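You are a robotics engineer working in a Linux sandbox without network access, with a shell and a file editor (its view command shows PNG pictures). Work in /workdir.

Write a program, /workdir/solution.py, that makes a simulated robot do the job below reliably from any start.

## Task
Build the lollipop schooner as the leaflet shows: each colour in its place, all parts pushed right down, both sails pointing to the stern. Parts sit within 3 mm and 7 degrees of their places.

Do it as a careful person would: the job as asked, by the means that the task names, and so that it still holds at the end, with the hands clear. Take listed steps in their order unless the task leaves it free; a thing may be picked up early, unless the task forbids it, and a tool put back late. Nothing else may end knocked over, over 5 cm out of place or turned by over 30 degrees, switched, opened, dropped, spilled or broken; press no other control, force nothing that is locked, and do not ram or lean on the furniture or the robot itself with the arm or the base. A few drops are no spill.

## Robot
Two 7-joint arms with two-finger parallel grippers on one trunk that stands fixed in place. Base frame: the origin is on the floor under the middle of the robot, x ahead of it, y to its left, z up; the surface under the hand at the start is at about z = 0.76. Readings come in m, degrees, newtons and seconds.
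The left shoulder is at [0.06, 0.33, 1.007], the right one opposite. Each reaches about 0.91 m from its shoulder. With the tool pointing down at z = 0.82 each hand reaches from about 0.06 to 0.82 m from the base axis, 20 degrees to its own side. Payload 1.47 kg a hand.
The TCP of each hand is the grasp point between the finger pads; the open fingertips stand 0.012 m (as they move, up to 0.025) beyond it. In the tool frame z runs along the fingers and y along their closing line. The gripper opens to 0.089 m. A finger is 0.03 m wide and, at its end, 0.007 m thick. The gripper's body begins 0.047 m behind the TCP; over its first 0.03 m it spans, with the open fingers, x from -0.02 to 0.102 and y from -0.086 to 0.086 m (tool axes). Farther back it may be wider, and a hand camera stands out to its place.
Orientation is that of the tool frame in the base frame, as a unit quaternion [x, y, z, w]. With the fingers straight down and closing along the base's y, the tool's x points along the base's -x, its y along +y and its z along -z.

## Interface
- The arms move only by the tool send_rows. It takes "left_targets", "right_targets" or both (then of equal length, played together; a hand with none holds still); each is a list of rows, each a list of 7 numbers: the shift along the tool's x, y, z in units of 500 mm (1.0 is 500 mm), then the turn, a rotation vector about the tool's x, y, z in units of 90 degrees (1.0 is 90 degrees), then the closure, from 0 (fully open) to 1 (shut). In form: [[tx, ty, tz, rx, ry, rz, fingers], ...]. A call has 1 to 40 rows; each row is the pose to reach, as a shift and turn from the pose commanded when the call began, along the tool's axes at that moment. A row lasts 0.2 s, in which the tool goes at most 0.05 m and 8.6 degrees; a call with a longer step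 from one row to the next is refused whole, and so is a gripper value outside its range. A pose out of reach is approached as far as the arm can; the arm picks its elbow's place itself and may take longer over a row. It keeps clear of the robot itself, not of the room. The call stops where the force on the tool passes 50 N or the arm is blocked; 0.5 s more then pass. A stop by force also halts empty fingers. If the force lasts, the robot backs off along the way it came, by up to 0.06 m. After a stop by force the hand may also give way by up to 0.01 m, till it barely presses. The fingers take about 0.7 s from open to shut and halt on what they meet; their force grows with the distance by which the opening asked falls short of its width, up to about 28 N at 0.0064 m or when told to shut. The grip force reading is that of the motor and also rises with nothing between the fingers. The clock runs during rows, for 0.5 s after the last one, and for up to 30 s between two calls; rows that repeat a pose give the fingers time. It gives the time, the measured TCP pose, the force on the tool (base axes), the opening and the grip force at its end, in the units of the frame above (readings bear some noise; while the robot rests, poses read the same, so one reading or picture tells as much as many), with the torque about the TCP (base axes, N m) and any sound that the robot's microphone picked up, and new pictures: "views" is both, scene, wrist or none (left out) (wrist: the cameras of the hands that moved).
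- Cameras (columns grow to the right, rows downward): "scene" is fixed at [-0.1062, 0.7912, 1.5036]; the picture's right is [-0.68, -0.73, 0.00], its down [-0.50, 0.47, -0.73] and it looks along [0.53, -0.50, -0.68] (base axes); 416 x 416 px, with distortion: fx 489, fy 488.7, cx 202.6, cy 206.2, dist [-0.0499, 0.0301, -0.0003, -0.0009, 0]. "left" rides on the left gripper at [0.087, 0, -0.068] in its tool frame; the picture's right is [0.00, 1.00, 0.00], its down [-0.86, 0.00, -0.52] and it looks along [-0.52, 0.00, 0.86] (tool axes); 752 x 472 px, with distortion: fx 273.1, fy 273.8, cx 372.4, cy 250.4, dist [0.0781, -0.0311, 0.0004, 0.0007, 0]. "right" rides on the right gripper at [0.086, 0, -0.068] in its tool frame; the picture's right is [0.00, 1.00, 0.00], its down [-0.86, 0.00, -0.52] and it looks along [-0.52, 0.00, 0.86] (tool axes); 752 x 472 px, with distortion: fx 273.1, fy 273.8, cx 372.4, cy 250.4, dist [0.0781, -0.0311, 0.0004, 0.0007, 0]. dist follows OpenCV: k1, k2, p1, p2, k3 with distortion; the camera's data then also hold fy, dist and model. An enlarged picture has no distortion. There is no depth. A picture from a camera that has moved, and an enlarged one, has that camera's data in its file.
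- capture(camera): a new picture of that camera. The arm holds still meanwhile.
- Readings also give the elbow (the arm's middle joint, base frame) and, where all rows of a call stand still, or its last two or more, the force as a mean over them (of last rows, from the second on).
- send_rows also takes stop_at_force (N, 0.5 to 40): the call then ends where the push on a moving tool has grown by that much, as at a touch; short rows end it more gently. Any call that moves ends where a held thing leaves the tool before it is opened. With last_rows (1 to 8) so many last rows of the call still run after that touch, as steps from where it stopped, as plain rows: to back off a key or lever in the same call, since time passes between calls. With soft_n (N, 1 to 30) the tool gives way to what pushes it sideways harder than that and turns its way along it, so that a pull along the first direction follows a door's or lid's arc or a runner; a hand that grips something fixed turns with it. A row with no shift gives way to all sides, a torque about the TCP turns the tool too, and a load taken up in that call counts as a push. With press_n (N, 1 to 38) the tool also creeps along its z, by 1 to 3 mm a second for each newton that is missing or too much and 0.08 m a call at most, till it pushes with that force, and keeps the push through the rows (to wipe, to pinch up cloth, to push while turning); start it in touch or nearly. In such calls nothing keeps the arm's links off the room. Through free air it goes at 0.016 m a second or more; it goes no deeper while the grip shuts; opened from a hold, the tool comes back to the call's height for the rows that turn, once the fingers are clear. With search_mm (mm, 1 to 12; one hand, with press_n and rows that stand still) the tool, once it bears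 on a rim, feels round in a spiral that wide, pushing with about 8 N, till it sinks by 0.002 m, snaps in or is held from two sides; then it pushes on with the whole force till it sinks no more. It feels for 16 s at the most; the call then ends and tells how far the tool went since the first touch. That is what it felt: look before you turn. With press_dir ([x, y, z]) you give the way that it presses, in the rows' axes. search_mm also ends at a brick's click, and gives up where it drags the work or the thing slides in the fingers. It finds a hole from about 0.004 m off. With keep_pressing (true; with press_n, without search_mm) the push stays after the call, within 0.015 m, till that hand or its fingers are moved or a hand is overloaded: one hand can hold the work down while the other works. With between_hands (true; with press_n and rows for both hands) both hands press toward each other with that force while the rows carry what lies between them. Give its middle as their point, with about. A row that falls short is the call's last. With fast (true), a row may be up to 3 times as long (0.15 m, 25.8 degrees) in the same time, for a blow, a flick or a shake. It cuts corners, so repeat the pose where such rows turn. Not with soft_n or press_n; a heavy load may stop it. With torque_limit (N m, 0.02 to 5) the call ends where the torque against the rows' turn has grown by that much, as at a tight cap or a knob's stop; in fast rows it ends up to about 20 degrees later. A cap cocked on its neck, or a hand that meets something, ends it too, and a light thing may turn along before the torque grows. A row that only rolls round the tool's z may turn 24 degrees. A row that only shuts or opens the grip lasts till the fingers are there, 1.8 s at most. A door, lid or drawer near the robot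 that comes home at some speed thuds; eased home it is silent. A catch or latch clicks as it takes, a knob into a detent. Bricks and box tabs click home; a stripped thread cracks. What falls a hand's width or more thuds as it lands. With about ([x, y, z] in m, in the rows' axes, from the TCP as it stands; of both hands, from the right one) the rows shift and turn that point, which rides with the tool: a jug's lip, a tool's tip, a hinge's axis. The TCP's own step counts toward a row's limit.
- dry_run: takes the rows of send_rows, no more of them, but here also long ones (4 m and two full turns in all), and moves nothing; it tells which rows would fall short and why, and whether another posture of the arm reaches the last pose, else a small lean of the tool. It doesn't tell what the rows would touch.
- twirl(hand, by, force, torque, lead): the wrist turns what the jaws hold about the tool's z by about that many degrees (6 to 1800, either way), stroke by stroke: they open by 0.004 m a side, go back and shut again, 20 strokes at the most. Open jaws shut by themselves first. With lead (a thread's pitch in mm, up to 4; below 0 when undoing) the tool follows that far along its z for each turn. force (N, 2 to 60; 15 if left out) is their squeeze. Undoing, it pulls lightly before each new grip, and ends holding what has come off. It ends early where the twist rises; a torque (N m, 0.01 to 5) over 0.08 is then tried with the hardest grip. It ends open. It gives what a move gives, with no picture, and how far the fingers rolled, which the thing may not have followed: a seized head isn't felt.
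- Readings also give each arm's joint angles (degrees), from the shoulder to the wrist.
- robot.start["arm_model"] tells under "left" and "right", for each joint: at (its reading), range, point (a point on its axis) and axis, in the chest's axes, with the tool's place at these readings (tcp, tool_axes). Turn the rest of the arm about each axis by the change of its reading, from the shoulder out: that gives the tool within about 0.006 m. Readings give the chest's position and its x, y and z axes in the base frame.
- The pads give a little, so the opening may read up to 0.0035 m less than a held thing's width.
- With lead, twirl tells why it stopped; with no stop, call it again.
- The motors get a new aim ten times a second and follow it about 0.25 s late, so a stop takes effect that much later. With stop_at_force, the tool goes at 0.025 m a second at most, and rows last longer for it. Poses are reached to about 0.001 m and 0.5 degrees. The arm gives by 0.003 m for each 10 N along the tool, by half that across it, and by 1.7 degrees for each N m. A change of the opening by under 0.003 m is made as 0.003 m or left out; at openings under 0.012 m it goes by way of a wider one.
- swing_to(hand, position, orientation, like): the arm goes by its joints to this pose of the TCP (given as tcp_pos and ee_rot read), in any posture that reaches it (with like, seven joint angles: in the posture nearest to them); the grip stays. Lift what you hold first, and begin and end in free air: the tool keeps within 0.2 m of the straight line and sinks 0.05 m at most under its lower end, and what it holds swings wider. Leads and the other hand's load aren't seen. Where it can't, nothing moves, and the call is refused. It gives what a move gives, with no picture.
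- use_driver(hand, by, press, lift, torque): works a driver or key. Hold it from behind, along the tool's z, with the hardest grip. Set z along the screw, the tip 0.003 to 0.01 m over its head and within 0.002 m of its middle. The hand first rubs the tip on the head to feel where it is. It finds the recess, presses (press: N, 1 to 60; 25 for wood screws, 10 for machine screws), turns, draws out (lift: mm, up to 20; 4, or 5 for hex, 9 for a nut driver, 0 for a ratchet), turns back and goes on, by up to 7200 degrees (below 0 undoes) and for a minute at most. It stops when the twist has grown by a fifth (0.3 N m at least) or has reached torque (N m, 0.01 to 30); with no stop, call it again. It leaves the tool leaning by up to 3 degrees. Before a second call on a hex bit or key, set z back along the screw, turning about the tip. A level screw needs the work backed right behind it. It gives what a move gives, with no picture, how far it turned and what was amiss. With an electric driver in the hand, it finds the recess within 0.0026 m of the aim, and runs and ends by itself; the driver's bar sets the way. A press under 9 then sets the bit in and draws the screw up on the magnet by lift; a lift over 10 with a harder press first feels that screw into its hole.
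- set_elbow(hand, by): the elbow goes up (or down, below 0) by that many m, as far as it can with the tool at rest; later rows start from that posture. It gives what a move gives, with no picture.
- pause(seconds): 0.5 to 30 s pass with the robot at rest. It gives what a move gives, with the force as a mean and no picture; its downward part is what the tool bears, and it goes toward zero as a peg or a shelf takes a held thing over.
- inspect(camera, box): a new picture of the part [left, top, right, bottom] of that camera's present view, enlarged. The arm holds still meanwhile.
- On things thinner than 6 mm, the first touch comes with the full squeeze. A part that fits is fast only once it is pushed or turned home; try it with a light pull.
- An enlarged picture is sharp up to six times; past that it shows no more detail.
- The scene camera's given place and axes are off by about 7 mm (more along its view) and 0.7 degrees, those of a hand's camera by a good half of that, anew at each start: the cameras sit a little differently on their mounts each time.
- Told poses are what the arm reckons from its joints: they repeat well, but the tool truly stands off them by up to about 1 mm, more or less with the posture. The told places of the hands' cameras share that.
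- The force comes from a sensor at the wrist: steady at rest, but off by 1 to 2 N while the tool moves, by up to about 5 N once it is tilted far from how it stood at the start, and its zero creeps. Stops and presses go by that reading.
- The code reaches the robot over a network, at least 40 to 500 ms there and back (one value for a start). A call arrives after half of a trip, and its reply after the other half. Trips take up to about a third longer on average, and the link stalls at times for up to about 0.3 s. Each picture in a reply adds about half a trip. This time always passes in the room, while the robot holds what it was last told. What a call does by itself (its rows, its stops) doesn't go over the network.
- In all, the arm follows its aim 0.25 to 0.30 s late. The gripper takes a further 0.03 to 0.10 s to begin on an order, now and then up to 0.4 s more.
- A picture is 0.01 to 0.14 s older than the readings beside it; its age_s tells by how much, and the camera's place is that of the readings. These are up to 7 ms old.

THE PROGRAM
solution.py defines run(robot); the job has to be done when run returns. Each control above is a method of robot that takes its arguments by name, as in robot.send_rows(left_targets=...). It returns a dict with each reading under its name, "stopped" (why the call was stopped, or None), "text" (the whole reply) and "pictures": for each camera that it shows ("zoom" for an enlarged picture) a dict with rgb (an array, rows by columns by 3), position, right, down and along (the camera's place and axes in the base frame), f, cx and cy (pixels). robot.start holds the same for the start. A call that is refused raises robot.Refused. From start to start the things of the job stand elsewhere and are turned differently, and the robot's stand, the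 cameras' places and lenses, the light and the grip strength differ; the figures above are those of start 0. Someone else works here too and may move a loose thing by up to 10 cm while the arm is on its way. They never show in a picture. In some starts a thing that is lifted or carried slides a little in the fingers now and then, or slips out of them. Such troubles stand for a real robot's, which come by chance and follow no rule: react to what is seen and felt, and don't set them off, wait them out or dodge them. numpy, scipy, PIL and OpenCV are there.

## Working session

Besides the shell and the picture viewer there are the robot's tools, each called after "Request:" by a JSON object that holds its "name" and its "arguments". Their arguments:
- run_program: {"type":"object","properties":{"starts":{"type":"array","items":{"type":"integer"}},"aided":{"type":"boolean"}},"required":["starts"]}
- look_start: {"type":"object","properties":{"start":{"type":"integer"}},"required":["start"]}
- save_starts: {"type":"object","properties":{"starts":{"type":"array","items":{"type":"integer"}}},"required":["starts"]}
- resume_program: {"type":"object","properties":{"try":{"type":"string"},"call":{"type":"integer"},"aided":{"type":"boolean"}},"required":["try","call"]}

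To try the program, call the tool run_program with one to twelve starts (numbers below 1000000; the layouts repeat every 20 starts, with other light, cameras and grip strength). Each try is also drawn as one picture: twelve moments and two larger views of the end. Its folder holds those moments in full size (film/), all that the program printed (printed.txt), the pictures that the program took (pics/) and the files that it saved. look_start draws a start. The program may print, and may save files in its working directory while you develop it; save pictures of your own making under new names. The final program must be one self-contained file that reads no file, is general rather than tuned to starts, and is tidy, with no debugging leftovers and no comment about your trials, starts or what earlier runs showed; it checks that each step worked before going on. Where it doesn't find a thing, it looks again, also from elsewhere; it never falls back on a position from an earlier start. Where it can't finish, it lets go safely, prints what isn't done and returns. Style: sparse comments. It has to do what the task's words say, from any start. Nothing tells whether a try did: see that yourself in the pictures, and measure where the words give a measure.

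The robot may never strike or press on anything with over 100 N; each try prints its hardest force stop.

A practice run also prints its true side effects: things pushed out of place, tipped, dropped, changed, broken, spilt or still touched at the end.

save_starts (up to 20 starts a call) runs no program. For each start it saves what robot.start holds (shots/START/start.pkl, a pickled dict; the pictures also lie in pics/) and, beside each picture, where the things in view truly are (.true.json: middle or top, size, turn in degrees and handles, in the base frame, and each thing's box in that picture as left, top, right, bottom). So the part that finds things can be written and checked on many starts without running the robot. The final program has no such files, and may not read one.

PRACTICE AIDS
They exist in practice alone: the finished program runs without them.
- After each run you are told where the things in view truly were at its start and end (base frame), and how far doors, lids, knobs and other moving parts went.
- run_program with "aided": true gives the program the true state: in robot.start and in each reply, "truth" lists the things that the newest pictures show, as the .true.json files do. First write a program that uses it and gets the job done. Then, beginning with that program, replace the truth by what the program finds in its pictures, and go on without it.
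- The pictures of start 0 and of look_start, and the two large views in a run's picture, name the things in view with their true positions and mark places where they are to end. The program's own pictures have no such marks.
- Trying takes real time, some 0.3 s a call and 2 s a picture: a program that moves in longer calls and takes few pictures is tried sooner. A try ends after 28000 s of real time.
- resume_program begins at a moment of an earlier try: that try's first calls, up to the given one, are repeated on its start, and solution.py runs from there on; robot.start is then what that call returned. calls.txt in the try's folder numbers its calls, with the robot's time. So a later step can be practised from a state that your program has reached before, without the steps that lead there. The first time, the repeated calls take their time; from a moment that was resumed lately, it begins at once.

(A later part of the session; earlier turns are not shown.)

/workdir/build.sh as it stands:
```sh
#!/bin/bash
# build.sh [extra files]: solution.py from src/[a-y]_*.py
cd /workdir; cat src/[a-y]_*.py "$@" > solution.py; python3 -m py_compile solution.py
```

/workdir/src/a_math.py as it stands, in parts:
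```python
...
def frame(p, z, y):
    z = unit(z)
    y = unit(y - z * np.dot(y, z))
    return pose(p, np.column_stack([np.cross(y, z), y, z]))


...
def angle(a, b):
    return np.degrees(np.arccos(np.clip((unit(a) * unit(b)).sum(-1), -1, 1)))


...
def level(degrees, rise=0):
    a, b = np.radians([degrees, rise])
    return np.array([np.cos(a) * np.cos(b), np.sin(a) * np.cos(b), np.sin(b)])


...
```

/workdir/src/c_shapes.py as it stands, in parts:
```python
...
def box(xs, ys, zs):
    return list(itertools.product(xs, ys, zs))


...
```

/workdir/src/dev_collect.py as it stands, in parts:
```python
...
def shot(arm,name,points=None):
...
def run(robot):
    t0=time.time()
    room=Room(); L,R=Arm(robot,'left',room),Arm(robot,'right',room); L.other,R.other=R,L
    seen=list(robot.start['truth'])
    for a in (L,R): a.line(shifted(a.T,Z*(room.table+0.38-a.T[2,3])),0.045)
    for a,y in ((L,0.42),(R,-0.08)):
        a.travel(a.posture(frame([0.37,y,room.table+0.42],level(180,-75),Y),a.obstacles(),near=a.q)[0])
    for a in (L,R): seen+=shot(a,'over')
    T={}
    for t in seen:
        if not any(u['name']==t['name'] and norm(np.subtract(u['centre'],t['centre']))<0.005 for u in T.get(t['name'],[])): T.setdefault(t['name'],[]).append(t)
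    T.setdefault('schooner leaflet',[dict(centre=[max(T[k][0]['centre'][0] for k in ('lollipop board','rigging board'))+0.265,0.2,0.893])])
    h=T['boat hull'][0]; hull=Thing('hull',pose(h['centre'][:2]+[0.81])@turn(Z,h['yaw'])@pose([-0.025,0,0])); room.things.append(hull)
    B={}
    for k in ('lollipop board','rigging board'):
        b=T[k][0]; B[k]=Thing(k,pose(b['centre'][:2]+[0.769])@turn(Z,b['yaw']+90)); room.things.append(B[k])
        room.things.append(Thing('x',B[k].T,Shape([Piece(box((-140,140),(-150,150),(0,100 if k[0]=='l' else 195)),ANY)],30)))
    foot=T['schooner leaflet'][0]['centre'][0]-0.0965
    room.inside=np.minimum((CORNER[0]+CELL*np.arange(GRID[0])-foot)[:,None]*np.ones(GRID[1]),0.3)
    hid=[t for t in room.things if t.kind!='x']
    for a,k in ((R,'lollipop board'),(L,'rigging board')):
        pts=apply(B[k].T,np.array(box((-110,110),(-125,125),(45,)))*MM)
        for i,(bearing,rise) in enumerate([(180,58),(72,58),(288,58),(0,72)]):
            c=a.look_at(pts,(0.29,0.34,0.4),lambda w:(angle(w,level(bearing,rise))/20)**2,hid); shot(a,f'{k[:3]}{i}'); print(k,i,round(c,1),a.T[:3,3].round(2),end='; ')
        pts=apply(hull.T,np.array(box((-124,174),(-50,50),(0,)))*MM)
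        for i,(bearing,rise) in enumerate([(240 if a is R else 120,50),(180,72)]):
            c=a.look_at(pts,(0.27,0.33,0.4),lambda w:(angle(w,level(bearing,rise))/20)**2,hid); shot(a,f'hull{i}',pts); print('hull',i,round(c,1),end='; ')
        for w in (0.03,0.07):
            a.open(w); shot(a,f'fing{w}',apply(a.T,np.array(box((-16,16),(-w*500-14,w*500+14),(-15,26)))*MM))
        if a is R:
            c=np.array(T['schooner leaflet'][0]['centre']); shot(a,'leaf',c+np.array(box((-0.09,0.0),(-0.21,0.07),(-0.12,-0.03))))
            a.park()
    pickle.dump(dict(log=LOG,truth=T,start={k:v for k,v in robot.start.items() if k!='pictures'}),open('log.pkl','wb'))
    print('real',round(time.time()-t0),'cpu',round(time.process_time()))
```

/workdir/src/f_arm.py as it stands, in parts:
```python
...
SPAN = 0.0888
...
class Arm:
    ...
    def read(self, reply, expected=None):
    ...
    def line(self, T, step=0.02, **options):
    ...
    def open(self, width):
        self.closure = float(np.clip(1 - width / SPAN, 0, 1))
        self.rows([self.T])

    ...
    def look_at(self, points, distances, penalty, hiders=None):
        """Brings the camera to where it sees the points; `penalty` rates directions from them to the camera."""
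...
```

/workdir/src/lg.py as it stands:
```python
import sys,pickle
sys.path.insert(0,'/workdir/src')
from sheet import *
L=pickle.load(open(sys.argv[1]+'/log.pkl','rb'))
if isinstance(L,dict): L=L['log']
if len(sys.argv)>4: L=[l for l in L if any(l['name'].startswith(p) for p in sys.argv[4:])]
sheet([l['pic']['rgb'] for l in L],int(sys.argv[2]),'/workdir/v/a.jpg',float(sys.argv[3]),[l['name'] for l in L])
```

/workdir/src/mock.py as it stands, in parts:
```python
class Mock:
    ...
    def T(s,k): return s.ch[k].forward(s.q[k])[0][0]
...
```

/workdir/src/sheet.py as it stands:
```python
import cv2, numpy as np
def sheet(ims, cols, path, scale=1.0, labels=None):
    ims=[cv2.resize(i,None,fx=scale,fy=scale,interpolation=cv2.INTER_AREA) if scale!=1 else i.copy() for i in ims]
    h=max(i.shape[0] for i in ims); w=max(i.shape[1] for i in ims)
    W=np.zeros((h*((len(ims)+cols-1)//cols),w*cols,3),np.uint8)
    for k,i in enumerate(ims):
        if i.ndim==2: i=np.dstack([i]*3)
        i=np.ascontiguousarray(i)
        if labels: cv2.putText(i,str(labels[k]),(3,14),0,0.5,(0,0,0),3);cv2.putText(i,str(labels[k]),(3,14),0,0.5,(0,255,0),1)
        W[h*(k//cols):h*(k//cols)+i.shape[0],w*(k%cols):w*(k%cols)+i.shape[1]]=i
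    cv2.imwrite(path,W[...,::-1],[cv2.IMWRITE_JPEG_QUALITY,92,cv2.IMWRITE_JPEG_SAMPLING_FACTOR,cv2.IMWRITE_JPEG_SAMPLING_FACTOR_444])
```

View /workdir/start0/pics/000_scene.png

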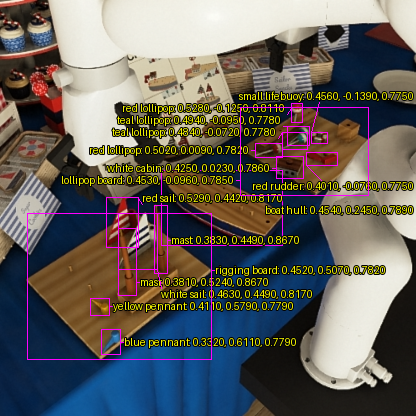

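```bash
cd /workdir; python3 - <<'E'
s=open('src/dev_collect.py').read()
s=s.replace("frame([0.37,y,room.table+0.42],level(180,-75),Y)","frame([0.43,y,room.table+0.40],-Z,Y)")
s=s.replace("    for a in (L,R): a.line(","    for a in (L,R): a.closure=1-0.014/SPAN; a.line(")
s=s.replace("; print(k,i,round(c,1),a.T[:3,3].round(2),end='; ')","").replace("; print('hull',i,round(c,1),end='; ')","")
s=s.replace("""            c=np.array(T['schooner leaflet'][0]['centre']); shot(a,'leaf',c+np.array(box((-0.09,0.0),(-0.21,0.07),(-0.12,-0.03))))
""","""            a.open(0.014); c=np.array(T['schooner leaflet'][0]['centre']); pts=c+np.array([[x,y,z] for x,z in ((-0.09,-0.12),(0.09,0.13)) for y in (-0.16,0.16)])
            a.look_at(pts,(0.36,0.42,0.5),lambda w:(angle(w,level(180,45))/20)**2,[]); shot(a,'leaf',pts)
""")
s=s.replace("(0.03,0.07)","(0.07,0.03)")
open('src/dev_collect.py','w').write(s)
E
./build.sh src/dev_collect.py; cat > /tmp/m.py <<'E'
exec(open('/workdir/src/tools.py').read()); exec(open('/workdir/src/mock.py').read()); exec(open('/workdir/src/dev_collect.py').read())
os.chdir('/tmp')
for n in range(20,40):
    m=Mock(n)
    try: run(m); print(n,round(m.t),m.n)
    except Exception as e: print(n,'ERR',repr(e))
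E
timeout 500 python3 /tmp/m.py 2>&1 | paste - - | head -30
```

```text
real 2 cpu 3	20 42 28
21 ERR KeyError('rigging board')	real 2 cpu 5
22 41 26	23 ERR KeyError('lollipop board')
real 2 cpu 6	24 53 32
real 2 cpu 8	25 52 33
real 2 cpu 10	26 48 29
27 ERR KeyError('rigging board')	28 ERR KeyError('lollipop board')
29 ERR KeyError('rigging board')	real 2 cpu 12
30 47 29	real 2 cpu 14
31 52 32	real 2 cpu 15
32 47 29	real 2 cpu 17
33 43 27	34 ERR KeyError('lollipop board')
real 2 cpu 19	35 56 33
real 2 cpu 21	36 49 29
real 2 cpu 23	37 57 32
38 ERR KeyError('rigging board')	real 2 cpu 25
39 63 35	
```

Request:
{"name": "run_program", "arguments": {"starts": [20,21,22,23,24,25,26,27,28,29], "aided": true}}

```text
start 20: the program ran to its end; ended at 60 s after 47 calls; force stops 0; side effects: none; picture: runs/017_start20/film.png
truly, at the start (base frame, m): boat hull middle [0.454, 0.245, 0.789], turned 10.0 degrees; mast middle [0.381, 0.524, 0.867], turned -88.0 degrees; red sail middle [0.529, 0.442, 0.817], turned -88.0 degrees; yellow pennant middle [0.411, 0.579, 0.779], turned -171.0 degrees; mast middle [0.383, 0.449, 0.867], turned -88.0 degrees; white sail middle [0.463, 0.449, 0.817], turned -88.0 degrees; blue pennant middle [0.332, 0.611, 0.779], turned -73.0 degrees; red lollipop middle [0.502, 0.009, 0.782], turned -16.0 degrees; teal lollipop middle [0.484, -0.072, 0.778], turned -14.0 degrees; teal lollipop middle [0.494, -0.095, 0.778], turned 170.0 degrees; red lollipop middle [0.528, -0.125, 0.811], turned -89.0 degrees; white cabin middle [0.425, 0.023, 0.786], turned 24.0 degrees; small lifebuoy middle [0.456, -0.139, 0.775], turned 69.0 degrees; red rudder middle [0.401, -0.076, 0.775], turned -105.0 degrees; rigging board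 middle [0.452, 0.507, 0.782], turned -88.0 degrees; lollipop board middle [0.453, -0.096, 0.785], turned -89.0 degrees
truly, at the end (base frame, m): boat hull middle [0.454, 0.245, 0.789], turned 10.0 degrees; mast middle [0.381, 0.524, 0.867], turned -88.0 degrees; red sail middle [0.529, 0.442, 0.817], turned -88.0 degrees; yellow pennant middle [0.411, 0.579, 0.779], turned -171.0 degrees; mast middle [0.383, 0.449, 0.867], turned -88.0 degrees; white sail middle [0.463, 0.449, 0.817], turned -88.0 degrees; blue pennant middle [0.332, 0.611, 0.779], turned -73.0 degrees; red lollipop middle [0.502, 0.009, 0.782], turned -16.0 degrees; teal lollipop middle [0.484, -0.072, 0.778], turned -14.0 degrees; teal lollipop middle [0.494, -0.095, 0.778], turned 170.0 degrees; red lollipop middle [0.528, -0.125, 0.811], turned -89.0 degrees; white cabin middle [0.425, 0.023, 0.786], turned 24.0 degrees; small lifebuoy middle [0.456, -0.139, 0.775], turned 69.0 degrees; red rudder middle [0.401, -0.076, 0.775], turned -105.0 degrees; schooner leaflet middle [0.72, 0.18, 0.893], turned -90.0 degrees; side plate middle [0.43, -0.54, 0.77], turned -90.0 degrees
real 75 cpu 3

start 21: the program ran to its end; ended at 73 s after 46 calls; force stops 0; side effects: none; picture: runs/017_start21/film.png
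truly, at the start (base frame, m): boat hull middle [0.416, 0.192, 0.789], turned 62.0 degrees; mast middle [0.379, 0.527, 0.867], turned -93.0 degrees; red sail middle [0.519, 0.432, 0.817], turned -93.0 degrees; yellow pennant middle [0.417, 0.597, 0.779], turned -124.0 degrees; mast middle [0.375, 0.452, 0.867], turned -93.0 degrees; white sail middle [0.455, 0.445, 0.817], turned -93.0 degrees; blue pennant middle [0.418, 0.656, 0.77], turned -2.0 degrees; red lollipop middle [0.576, -0.015, 0.782], turned 177.0 degrees; teal lollipop middle [0.507, -0.091, 0.782], turned -170.0 degrees; teal lollipop middle [0.57, -0.218, 0.778], turned 15.0 degrees; red lollipop middle [0.498, -0.137, 0.778], turned -9.0 degrees; white cabin middle [0.365, -0.151, 0.786], turned -90.0 degrees; small lifebuoy middle [0.463, -0.244, 0.775], turned -144.0 degrees; red rudder middle [0.468, -0.015, 0.775], turned 53.0 degrees; lollipop board middle [0.462, -0.115, 0.785], turned -90.0 degrees; striped menu card middle [0.677, -0.254, 0.799], turned -121.0 degrees
truly, at the end (base frame, m): boat hull middle [0.416, 0.192, 0.789], turned 62.0 degrees; mast middle [0.379, 0.527, 0.867], turned -93.0 degrees; red sail middle [0.519, 0.432, 0.817], turned -93.0 degrees; yellow pennant middle [0.417, 0.597, 0.779], turned -124.0 degrees; mast middle [0.375, 0.452, 0.867], turned -93.0 degrees; white sail middle [0.455, 0.445, 0.817], turned -93.0 degrees; blue pennant middle [0.418, 0.656, 0.77], turned -2.0 degrees; red lollipop middle [0.576, -0.015, 0.782], turned 177.0 degrees; teal lollipop middle [0.507, -0.091, 0.782], turned -170.0 degrees; teal lollipop middle [0.57, -0.218, 0.778], turned 15.0 degrees; red lollipop middle [0.498, -0.137, 0.778], turned -9.0 degrees; white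 cabin middle [0.365, -0.151, 0.786], turned -90.0 degrees; small lifebuoy middle [0.463, -0.244, 0.775], turned -144.0 degrees; red rudder middle [0.468, -0.015, 0.775], turned 53.0 degrees; schooner leaflet middle [0.72, 0.18, 0.893], turned -90.0 degrees; side plate middle [0.43, -0.54, 0.77], turned -90.0 degrees
real 79 cpu 3

start 22: the program ran to its end; ended at 52 s after 45 calls; force stops 0; side effects: none; picture: runs/017_start22/film.png
truly, at the start (base frame, m): boat hull middle [0.497, 0.251, 0.789], turned -102.0 degrees; mast middle [0.418, 0.584, 0.867], turned -89.0 degrees; red sail middle [0.565, 0.5, 0.817], turned -89.0 degrees; yellow pennant middle [0.442, 0.453, 0.779], turned 44.0 degrees; mast middle [0.42, 0.509, 0.867], turned -89.0 degrees; white sail middle [0.5, 0.508, 0.817], turned -89.0 degrees; blue pennant middle [0.449, 0.585, 0.779], turned 101.0 degrees; red lollipop middle [0.618, 0.041, 0.782], turned -174.0 degrees; teal lollipop middle [0.548, -0.026, 0.782], turned 7.0 degrees; teal lollipop middle [0.558, -0.181, 0.782], turned -143.0 degrees; red lollipop middle [0.621, -0.117, 0.79], turned 167.0 degrees; white cabin middle [0.379, 0.036, 0.783], turned 94.0 degrees; small lifebuoy middle [0.421, -0.083, 0.775], turned 166.0 degrees; red rudder middle [0.509, 0.058, 0.774], turned 4.0 degrees; rigging board middle [0.489, 0.565, 0.782], turned -89.0 degrees; lollipop board middle [0.512, -0.065, 0.785], turned -90.0 degrees
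truly, at the end (base frame, m): boat hull middle [0.497, 0.251, 0.789], turned -102.0 degrees; mast middle [0.418, 0.584, 0.867], turned -89.0 degrees; red sail middle [0.565, 0.5, 0.817], turned -89.0 degrees; yellow pennant middle [0.442, 0.453, 0.779], turned 44.0 degrees; mast middle [0.42, 0.509, 0.867], turned -89.0 degrees; white sail middle [0.5, 0.508, 0.817], turned -89.0 degrees; blue pennant middle [0.449, 0.585, 0.779], turned 101.0 degrees; red lollipop middle [0.618, 0.041, 0.782], turned -174.0 degrees; teal lollipop middle [0.548, -0.026, 0.782], turned 7.0 degrees; teal lollipop middle [0.558, -0.181, 0.782], turned -143.0 degrees; red lollipop middle [0.621, -0.117, 0.79], turned 167.0 degrees; white cabin middle [0.379, 0.036, 0.783], turned 94.0 degrees; small lifebuoy middle [0.421, -0.083, 0.775], turned 166.0 degrees; red rudder middle [0.509, 0.058, 0.774], turned 4.0 degrees; schooner leaflet middle [0.77, 0.23, 0.893], turned -90.0 degrees; rigging board middle [0.489, 0.565, 0.782], turned -89.0 degrees
real 66 cpu 3

start 23: the program ran to its end; ended at 62 s after 51 calls; force stops 0; side effects: none; picture: runs/017_start23/film.png
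truly, at the start (base frame, m): boat hull middle [0.514, 0.2, 0.789], turned -95.0 degrees; mast middle [0.385, 0.534, 0.867], turned -92.0 degrees; red sail middle [0.527, 0.441, 0.817], turned -92.0 degrees; yellow pennant middle [0.46, 0.664, 0.765], turned 0.0 degrees; mast middle [0.382, 0.459, 0.867], turned -92.0 degrees; white sail middle [0.462, 0.453, 0.817], turned -92.0 degrees; blue pennant middle [0.479, 0.604, 0.779], turned -24.0 degrees; red lollipop middle [0.492, 0.062, 0.773], turned 51.0 degrees; teal lollipop middle [0.617, -0.105, 0.769], turned -38.0 degrees; teal lollipop middle [0.497, -0.209, 0.782], turned 4.0 degrees; red lollipop middle [0.562, -0.125, 0.791], turned 85.0 degrees; white cabin middle [0.366, -0.007, 0.786], turned -136.0 degrees; small lifebuoy middle [0.367, -0.214, 0.775], turned 69.0 degrees; red rudder middle [0.468, -0.057, 0.775], turned -32.0 degrees; rigging board middle [0.454, 0.511, 0.782], turned -92.0 degrees; striped menu card middle [0.694, 0.556, 0.802], turned -55.0 degrees
truly, at the end (base frame, m): boat hull middle [0.514, 0.2, 0.789], turned -95.0 degrees; mast middle [0.385, 0.534, 0.867], turned -92.0 degrees; red sail middle [0.527, 0.441, 0.817], turned -92.0 degrees; yellow pennant middle [0.46, 0.664, 0.765], turned 0.0 degrees; mast middle [0.382, 0.459, 0.867], turned -92.0 degrees; white sail middle [0.462, 0.453, 0.817], turned -92.0 degrees; blue pennant middle [0.479, 0.604, 0.779], turned -24.0 degrees; red lollipop middle [0.492, 0.062, 0.773], turned 51.0 degrees; teal lollipop middle [0.617, -0.105, 0.769], turned -38.0 degrees; teal lollipop middle [0.497, -0.209, 0.782], turned 4.0 degrees; red lollipop middle [0.562, -0.125, 0.791], turned 85.0 degrees; white cabin middle [0.366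, -0.007, 0.786], turned -136.0 degrees; small lifebuoy middle [0.367, -0.214, 0.775], turned 69.0 degrees; red rudder middle [0.468, -0.057, 0.775], turned -32.0 degrees; schooner leaflet middle [0.72, 0.18, 0.893], turned -90.0 degrees; side plate middle [0.43, -0.54, 0.77], turned -90.0 degrees
real 75 cpu 3

start 24: the program ran to its end; ended at 83 s after 51 calls; force stops 0; side effects: none; picture: runs/017_start24/film.png
truly, at the start (base frame, m): boat hull middle [0.476, 0.263, 0.789], turned -92.0 degrees; mast middle [0.392, 0.585, 0.867], turned -90.0 degrees; red sail middle [0.537, 0.497, 0.817], turned -90.0 degrees; yellow pennant middle [0.456, 0.607, 0.779], turned -81.0 degrees; mast middle [0.392, 0.51, 0.867], turned -90.0 degrees; white sail middle [0.472, 0.507, 0.817], turned -90.0 degrees; blue pennant middle [0.423, 0.672, 0.779], turned -147.0 degrees; red lollipop middle [0.499, 0.039, 0.782], turned -25.0 degrees; teal lollipop middle [0.568, -0.033, 0.79], turned 12.0 degrees; teal lollipop middle [0.57, -0.199, 0.773], turned -48.0 degrees; red lollipop middle [0.488, -0.127, 0.782], turned 164.0 degrees; white cabin middle [0.367, 0.057, 0.786], turned -128.0 degrees; small lifebuoy middle [0.368, -0.171, 0.775], turned -27.0 degrees; red rudder middle [0.475, -0.175, 0.775], turned -89.0 degrees; rigging board middle [0.462, 0.565, 0.782], turned -90.0 degrees; lollipop board middle [0.462, -0.065, 0.785], turned -90.0 degrees
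truly, at the end (base frame, m): boat hull middle [0.476, 0.263, 0.789], turned -92.0 degrees; mast middle [0.392, 0.585, 0.867], turned -90.0 degrees; red sail middle [0.537, 0.497, 0.817], turned -90.0 degrees; yellow pennant middle [0.456, 0.607, 0.779], turned -81.0 degrees; mast middle [0.392, 0.51, 0.867], turned -90.0 degrees; white sail middle [0.472, 0.507, 0.817], turned -90.0 degrees; blue pennant middle [0.423, 0.672, 0.779], turned -147.0 degrees; red lollipop middle [0.499, 0.039, 0.782], turned -25.0 degrees; teal lollipop middle [0.568, -0.033, 0.79], turned 12.0 degrees; teal lollipop middle [0.57, -0.199, 0.773], turned -48.0 degrees; red lollipop middle [0.488, -0.127, 0.782], turned 164.0 degrees; white cabin middle [0.367, 0.057, 0.786], turned -128.0 degrees; small lifebuoy middle [0.368, -0.171, 0.775], turned -27.0 degrees; red rudder middle [0.475, -0.175, 0.775], turned -89.0 degrees; schooner leaflet middle [0.72, 0.23, 0.893], turned -90.0 degrees; rigging board middle [0.462, 0.565, 0.782], turned -90.0 degrees
real 86 cpu 3

start 25: the program ran to its end; ended at 74 s after 48 calls; force stops 0; side effects: none; picture: runs/017_start25/film.png
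truly, at the start (base frame, m): boat hull middle [0.553, 0.074, 0.789], turned 5.0 degrees; mast middle [0.492, 0.385, 0.867], turned -90.0 degrees; red sail middle [0.637, 0.297, 0.817], turned -90.0 degrees; yellow pennant middle [0.467, 0.432, 0.779], turned 173.0 degrees; mast middle [0.492, 0.31, 0.867], turned -90.0 degrees; white sail middle [0.572, 0.307, 0.817], turned -90.0 degrees; blue pennant middle [0.413, 0.288, 0.764], turned 51.0 degrees; red lollipop middle [0.591, -0.142, 0.774], turned 178.0 degrees; teal lollipop middle [0.712, -0.221, 0.769], turned -153.0 degrees; teal lollipop middle [0.725, -0.283, 0.769], turned 83.0 degrees; red lollipop middle [0.595, -0.277, 0.782], turned 180.0 degrees; white cabin middle [0.465, -0.171, 0.786], turned -149.0 degrees; small lifebuoy middle [0.574, -0.377, 0.775], turned 15.0 degrees; red rudder middle [0.458, -0.317, 0.775], turned -78.0 degrees; rigging board middle [0.562, 0.365, 0.782], turned -90.0 degrees; lollipop board middle [0.562, -0.265, 0.785], turned -90.0 degrees
truly, at the end (base frame, m): boat hull middle [0.553, 0.074, 0.789], turned 5.0 degrees; mast middle [0.492, 0.385, 0.867], turned -90.0 degrees; red sail middle [0.637, 0.297, 0.817], turned -90.0 degrees; yellow pennant middle [0.467, 0.432, 0.779], turned 173.0 degrees; mast middle [0.492, 0.31, 0.867], turned -90.0 degrees; white sail middle [0.572, 0.307, 0.817], turned -90.0 degrees; blue pennant middle [0.413, 0.288, 0.764], turned 51.0 degrees; red lollipop middle [0.591, -0.142, 0.774], turned 178.0 degrees; teal lollipop middle [0.712, -0.221, 0.769], turned -153.0 degrees; teal lollipop middle [0.725, -0.283, 0.769], turned 83.0 degrees; red lollipop middle [0.595, -0.277, 0.782], turned 180.0 degrees; white cabin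 middle [0.465, -0.171, 0.786], turned -149.0 degrees; small lifebuoy middle [0.574, -0.377, 0.775], turned 15.0 degrees; red rudder middle [0.458, -0.317, 0.775], turned -78.0 degrees; schooner leaflet middle [0.82, 0.03, 0.893], turned -90.0 degrees; lollipop board middle [0.562, -0.265, 0.785], turned -90.0 degrees
real 80 cpu 3

start 26: the program ran to its end; ended at 72 s after 48 calls; force stops 0; side effects: none; picture: runs/017_start26/film.png
truly, at the start (base frame, m): boat hull middle [0.454, 0.104, 0.789], turned -173.0 degrees; mast middle [0.38, 0.364, 0.867], turned -86.0 degrees; red sail middle [0.531, 0.287, 0.817], turned -86.0 degrees; yellow pennant middle [0.423, 0.371, 0.779], turned 81.0 degrees; mast middle [0.385, 0.29, 0.867], turned -86.0 degrees; white sail middle [0.465, 0.292, 0.817], turned -86.0 degrees; blue pennant middle [0.407, 0.468, 0.779], turned 76.0 degrees; red lollipop middle [0.493, -0.161, 0.782], turned 178.0 degrees; teal lollipop middle [0.496, -0.244, 0.782], turned -164.0 degrees; teal lollipop middle [0.574, -0.356, 0.782], turned 161.0 degrees; red lollipop middle [0.536, -0.294, 0.811], turned -90.0 degrees; white cabin middle [0.346, -0.367, 0.786], turned -22.0 degrees; small lifebuoy middle [0.37, -0.169, 0.775], turned 61.0 degrees; red rudder middle [0.575, -0.264, 0.775], turned 138.0 degrees; rigging board middle [0.452, 0.349, 0.782], turned -86.0 degrees; lollipop board middle [0.462, -0.265, 0.785], turned -90.0 degrees
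truly, at the end (base frame, m): boat hull middle [0.454, 0.104, 0.789], turned -173.0 degrees; mast middle [0.38, 0.364, 0.867], turned -86.0 degrees; red sail middle [0.531, 0.287, 0.817], turned -86.0 degrees; yellow pennant middle [0.423, 0.371, 0.779], turned 81.0 degrees; mast middle [0.385, 0.29, 0.867], turned -86.0 degrees; white sail middle [0.465, 0.292, 0.817], turned -86.0 degrees; blue pennant middle [0.407, 0.468, 0.779], turned 76.0 degrees; red lollipop middle [0.493, -0.161, 0.782], turned 178.0 degrees; teal lollipop middle [0.496, -0.244, 0.782], turned -164.0 degrees; teal lollipop middle [0.574, -0.356, 0.782], turned 161.0 degrees; red lollipop middle [0.536, -0.294, 0.811], turned -90.0 degrees; white cabin middle [0.346, -0.367, 0.786], turned -22.0 degrees; small lifebuoy middle [0.37, -0.169, 0.775], turned 61.0 degrees; red rudder middle [0.575, -0.264, 0.775], turned 138.0 degrees; schooner leaflet middle [0.72, 0.03, 0.893], turned -90.0 degrees; side plate middle [0.43, -0.69, 0.77], turned -90.0 degrees
real 83 cpu 3

start 27: the program ran to its end; ended at 65 s after 47 calls; force stops 0; side effects: none; picture: runs/017_start27/film.png
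truly, at the start (base frame, m): boat hull middle [0.427, 0.098, 0.789], turned -112.0 degrees; mast middle [0.392, 0.435, 0.867], turned -90.0 degrees; red sail middle [0.537, 0.347, 0.817], turned -90.0 degrees; yellow pennant middle [0.335, 0.497, 0.779], turned -51.0 degrees; mast middle [0.392, 0.36, 0.867], turned -90.0 degrees; white sail middle [0.472, 0.357, 0.817], turned -90.0 degrees; blue pennant middle [0.479, 0.529, 0.779], turned -141.0 degrees; red lollipop middle [0.577, -0.121, 0.79], turned -157.0 degrees; teal lollipop middle [0.571, -0.249, 0.79], turned 74.0 degrees; teal lollipop middle [0.486, -0.355, 0.778], turned 91.0 degrees; red lollipop middle [0.437, -0.292, 0.778], turned -136.0 degrees; white cabin middle [0.348, -0.204, 0.786], turned 60.0 degrees; small lifebuoy middle [0.466, -0.11, 0.775], turned -31.0 degrees; red rudder middle [0.404, -0.13, 0.775], turned 18.0 degrees; lollipop board middle [0.465, -0.224, 0.785], turned -92.0 degrees; schooner leaflet middle [0.72, 0.08, 0.893], turned -90.0 degrees
truly, at the end (base frame, m): boat hull middle [0.427, 0.098, 0.789], turned -112.0 degrees; mast middle [0.392, 0.435, 0.867], turned -90.0 degrees; red sail middle [0.537, 0.347, 0.817], turned -90.0 degrees; yellow pennant middle [0.335, 0.497, 0.779], turned -51.0 degrees; mast middle [0.392, 0.36, 0.867], turned -90.0 degrees; white sail middle [0.472, 0.357, 0.817], turned -90.0 degrees; blue pennant middle [0.479, 0.529, 0.779], turned -141.0 degrees; red lollipop middle [0.577, -0.121, 0.79], turned -157.0 degrees; teal lollipop middle [0.571, -0.249, 0.79], turned 74.0 degrees; teal lollipop middle [0.486, -0.355, 0.778], turned 91.0 degrees; red lollipop middle [0.437, -0.292, 0.778], turned -136.0 degrees; white cabin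 middle [0.348, -0.204, 0.786], turned 60.0 degrees; small lifebuoy middle [0.466, -0.11, 0.775], turned -31.0 degrees; red rudder middle [0.404, -0.13, 0.775], turned 18.0 degrees; side plate middle [0.43, -0.64, 0.77], turned -90.0 degrees; rigging board middle [0.462, 0.415, 0.782], turned -90.0 degrees
real 75 cpu 3

start 28: the program crashed; ended at 13 s after 9 calls; force stops 0; side effects: none; picture: runs/017_start28/film.png
truly, at the start (base frame, m): boat hull middle [0.64, 0.055, 0.789], turned 97.0 degrees; mast middle [0.592, 0.385, 0.867], turned -90.0 degrees; red sail middle [0.737, 0.298, 0.817], turned -90.0 degrees; yellow pennant middle [0.674, 0.51, 0.77], turned -3.0 degrees; mast middle [0.592, 0.31, 0.867], turned -90.0 degrees; white sail middle [0.672, 0.308, 0.817], turned -90.0 degrees; blue pennant middle [0.557, 0.433, 0.779], turned -153.0 degrees; red lollipop middle [0.79, -0.123, 0.769], turned 21.0 degrees; teal lollipop middle [0.781, -0.238, 0.782], turned -3.0 degrees; teal lollipop middle [0.751, -0.432, 0.769], turned 116.0 degrees; red lollipop middle [0.763, -0.347, 0.792], turned 97.0 degrees; white cabin middle [0.648, -0.303, 0.786], turned 150.0 degrees; small lifebuoy middle [0.569, -0.314, 0.775], turned -31.0 degrees; red rudder middle [0.551, -0.378, 0.789], turned 97.0 degrees
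truly, at the end (base frame, m): boat hull middle [0.64, 0.055, 0.789], turned 97.0 degrees; mast middle [0.592, 0.385, 0.867], turned -90.0 degrees; red sail middle [0.737, 0.298, 0.817], turned -90.0 degrees; yellow pennant middle [0.674, 0.51, 0.77], turned -3.0 degrees; mast middle [0.592, 0.31, 0.867], turned -90.0 degrees; white sail middle [0.672, 0.308, 0.817], turned -90.0 degrees; blue pennant middle [0.557, 0.433, 0.779], turned -153.0 degrees; red lollipop middle [0.79, -0.123, 0.769], turned 21.0 degrees; teal lollipop middle [0.781, -0.238, 0.782], turned -3.0 degrees; teal lollipop middle [0.751, -0.432, 0.769], turned 116.0 degrees; red lollipop middle [0.763, -0.347, 0.792], turned 97.0 degrees; white cabin middle [0.648, -0.303, 0.786], turned 150.0 degrees; small lifebuoy middle [0.569, -0.314, 0.775], turned -31.0 degrees; red rudder middle [0.551, -0.378, 0.789], turned 97.0 degrees
Traceback (most recent call last):
  File "solution.py", line 1005, in run
    T.setdefault('schooner leaflet',[dict(centre=[max(T[k][0]['centre'][0] for k in ('lollipop board','rigging board'))+0.265,0.2,0.893])])
                                                  ~~~^^^^^^^^^^^^^^^^^^^^^^^^^^^^^^^^^^^^^^^^^^^^^^^^^^^^^^^^^^^^^^^^^^
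  File "solution.py", line 1005, in <genexpr>
    T.setdefault('schooner leaflet',[dict(centre=[max(T[k][0]['centre'][0] for k in ('lollipop board','rigging board'))+0.265,0.2,0.893])])
                                                      ~^^^
KeyError: 'lollipop board'

start 29: the program ran to its end; ended at 73 s after 53 calls; force stops 0; side effects: none; picture: runs/017_start29/film.png
truly, at the start (base frame, m): boat hull middle [0.443, 0.09, 0.789], turned -92.0 degrees; mast middle [0.381, 0.413, 0.867], turned -87.0 degrees; red sail middle [0.53, 0.332, 0.817], turned -87.0 degrees; yellow pennant middle [0.389, 0.521, 0.779], turned 0.0 degrees; mast middle [0.384, 0.338, 0.867], turned -87.0 degrees; white sail middle [0.464, 0.339, 0.817], turned -87.0 degrees; blue pennant middle [0.37, 0.476, 0.779], turned -50.0 degrees; red lollipop middle [0.605, -0.079, 0.769], turned -158.0 degrees; teal lollipop middle [0.536, -0.186, 0.811], turned -90.0 degrees; teal lollipop middle [0.491, -0.293, 0.782], turned -5.0 degrees; red lollipop middle [0.537, -0.245, 0.811], turned -90.0 degrees; white cabin middle [0.371, -0.113, 0.786], turned -105.0 degrees; small lifebuoy middle [0.336, -0.317, 0.773], turned -17.0 degrees; red rudder middle [0.552, -0.365, 0.771], turned -101.0 degrees; schooner leaflet middle [0.72, 0.08, 0.893], turned -90.0 degrees; lollipop board middle [0.462, -0.215, 0.785], turned -90.0 degrees
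truly, at the end (base frame, m): boat hull middle [0.443, 0.09, 0.789], turned -92.0 degrees; mast middle [0.381, 0.413, 0.867], turned -87.0 degrees; red sail middle [0.53, 0.332, 0.817], turned -87.0 degrees; yellow pennant middle [0.389, 0.521, 0.779], turned 0.0 degrees; mast middle [0.384, 0.338, 0.867], turned -87.0 degrees; white sail middle [0.464, 0.339, 0.817], turned -87.0 degrees; blue pennant middle [0.37, 0.476, 0.779], turned -50.0 degrees; red lollipop middle [0.605, -0.079, 0.769], turned -158.0 degrees; teal lollipop middle [0.536, -0.186, 0.811], turned -90.0 degrees; teal lollipop middle [0.491, -0.293, 0.782], turned -5.0 degrees; red lollipop middle [0.537, -0.245, 0.811], turned -90.0 degrees; white cabin middle [0.371, -0.113, 0.786], turned -105.0 degrees; small lifebuoy middle [0.336, -0.317, 0.773], turned -17.0 degrees; red rudder middle [0.552, -0.365, 0.771], turned -101.0 degrees; schooner leaflet middle [0.72, 0.08, 0.893], turned -90.0 degrees; side plate middle [0.43, -0.64, 0.77], turned -90.0 degrees
real 78 cpu 3
```

```bash
cd /workdir; python3 - <<'E'
s=open('src/dev_collect.py').read()
s=s.replace("    T.setdefault('schooner leaflet'","""    m=max(T['mast'],key=lambda t:t['centre'][1])
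    T.setdefault('rigging board',[dict(centre=[m['centre'][0]+0.07,m['centre'][1]-0.02,0.78],yaw=m['yaw'],guess=1)])
    b=T['rigging board'][0]['centre']; T.setdefault('lollipop board',[dict(centre=[b[0],b[1]-0.63,0.78],yaw=-90,guess=1)])
    T.setdefault('schooner leaflet'""")
s=s.replace("+0.265,0.2,0.893]","+0.26,b[1]-0.335,0.893]")
open('src/dev_collect.py','w').write(s)
E
./build.sh src/dev_collect.py; python3 src/lg.py runs/017_start20 4 0.5
```

```text
(no output)
```

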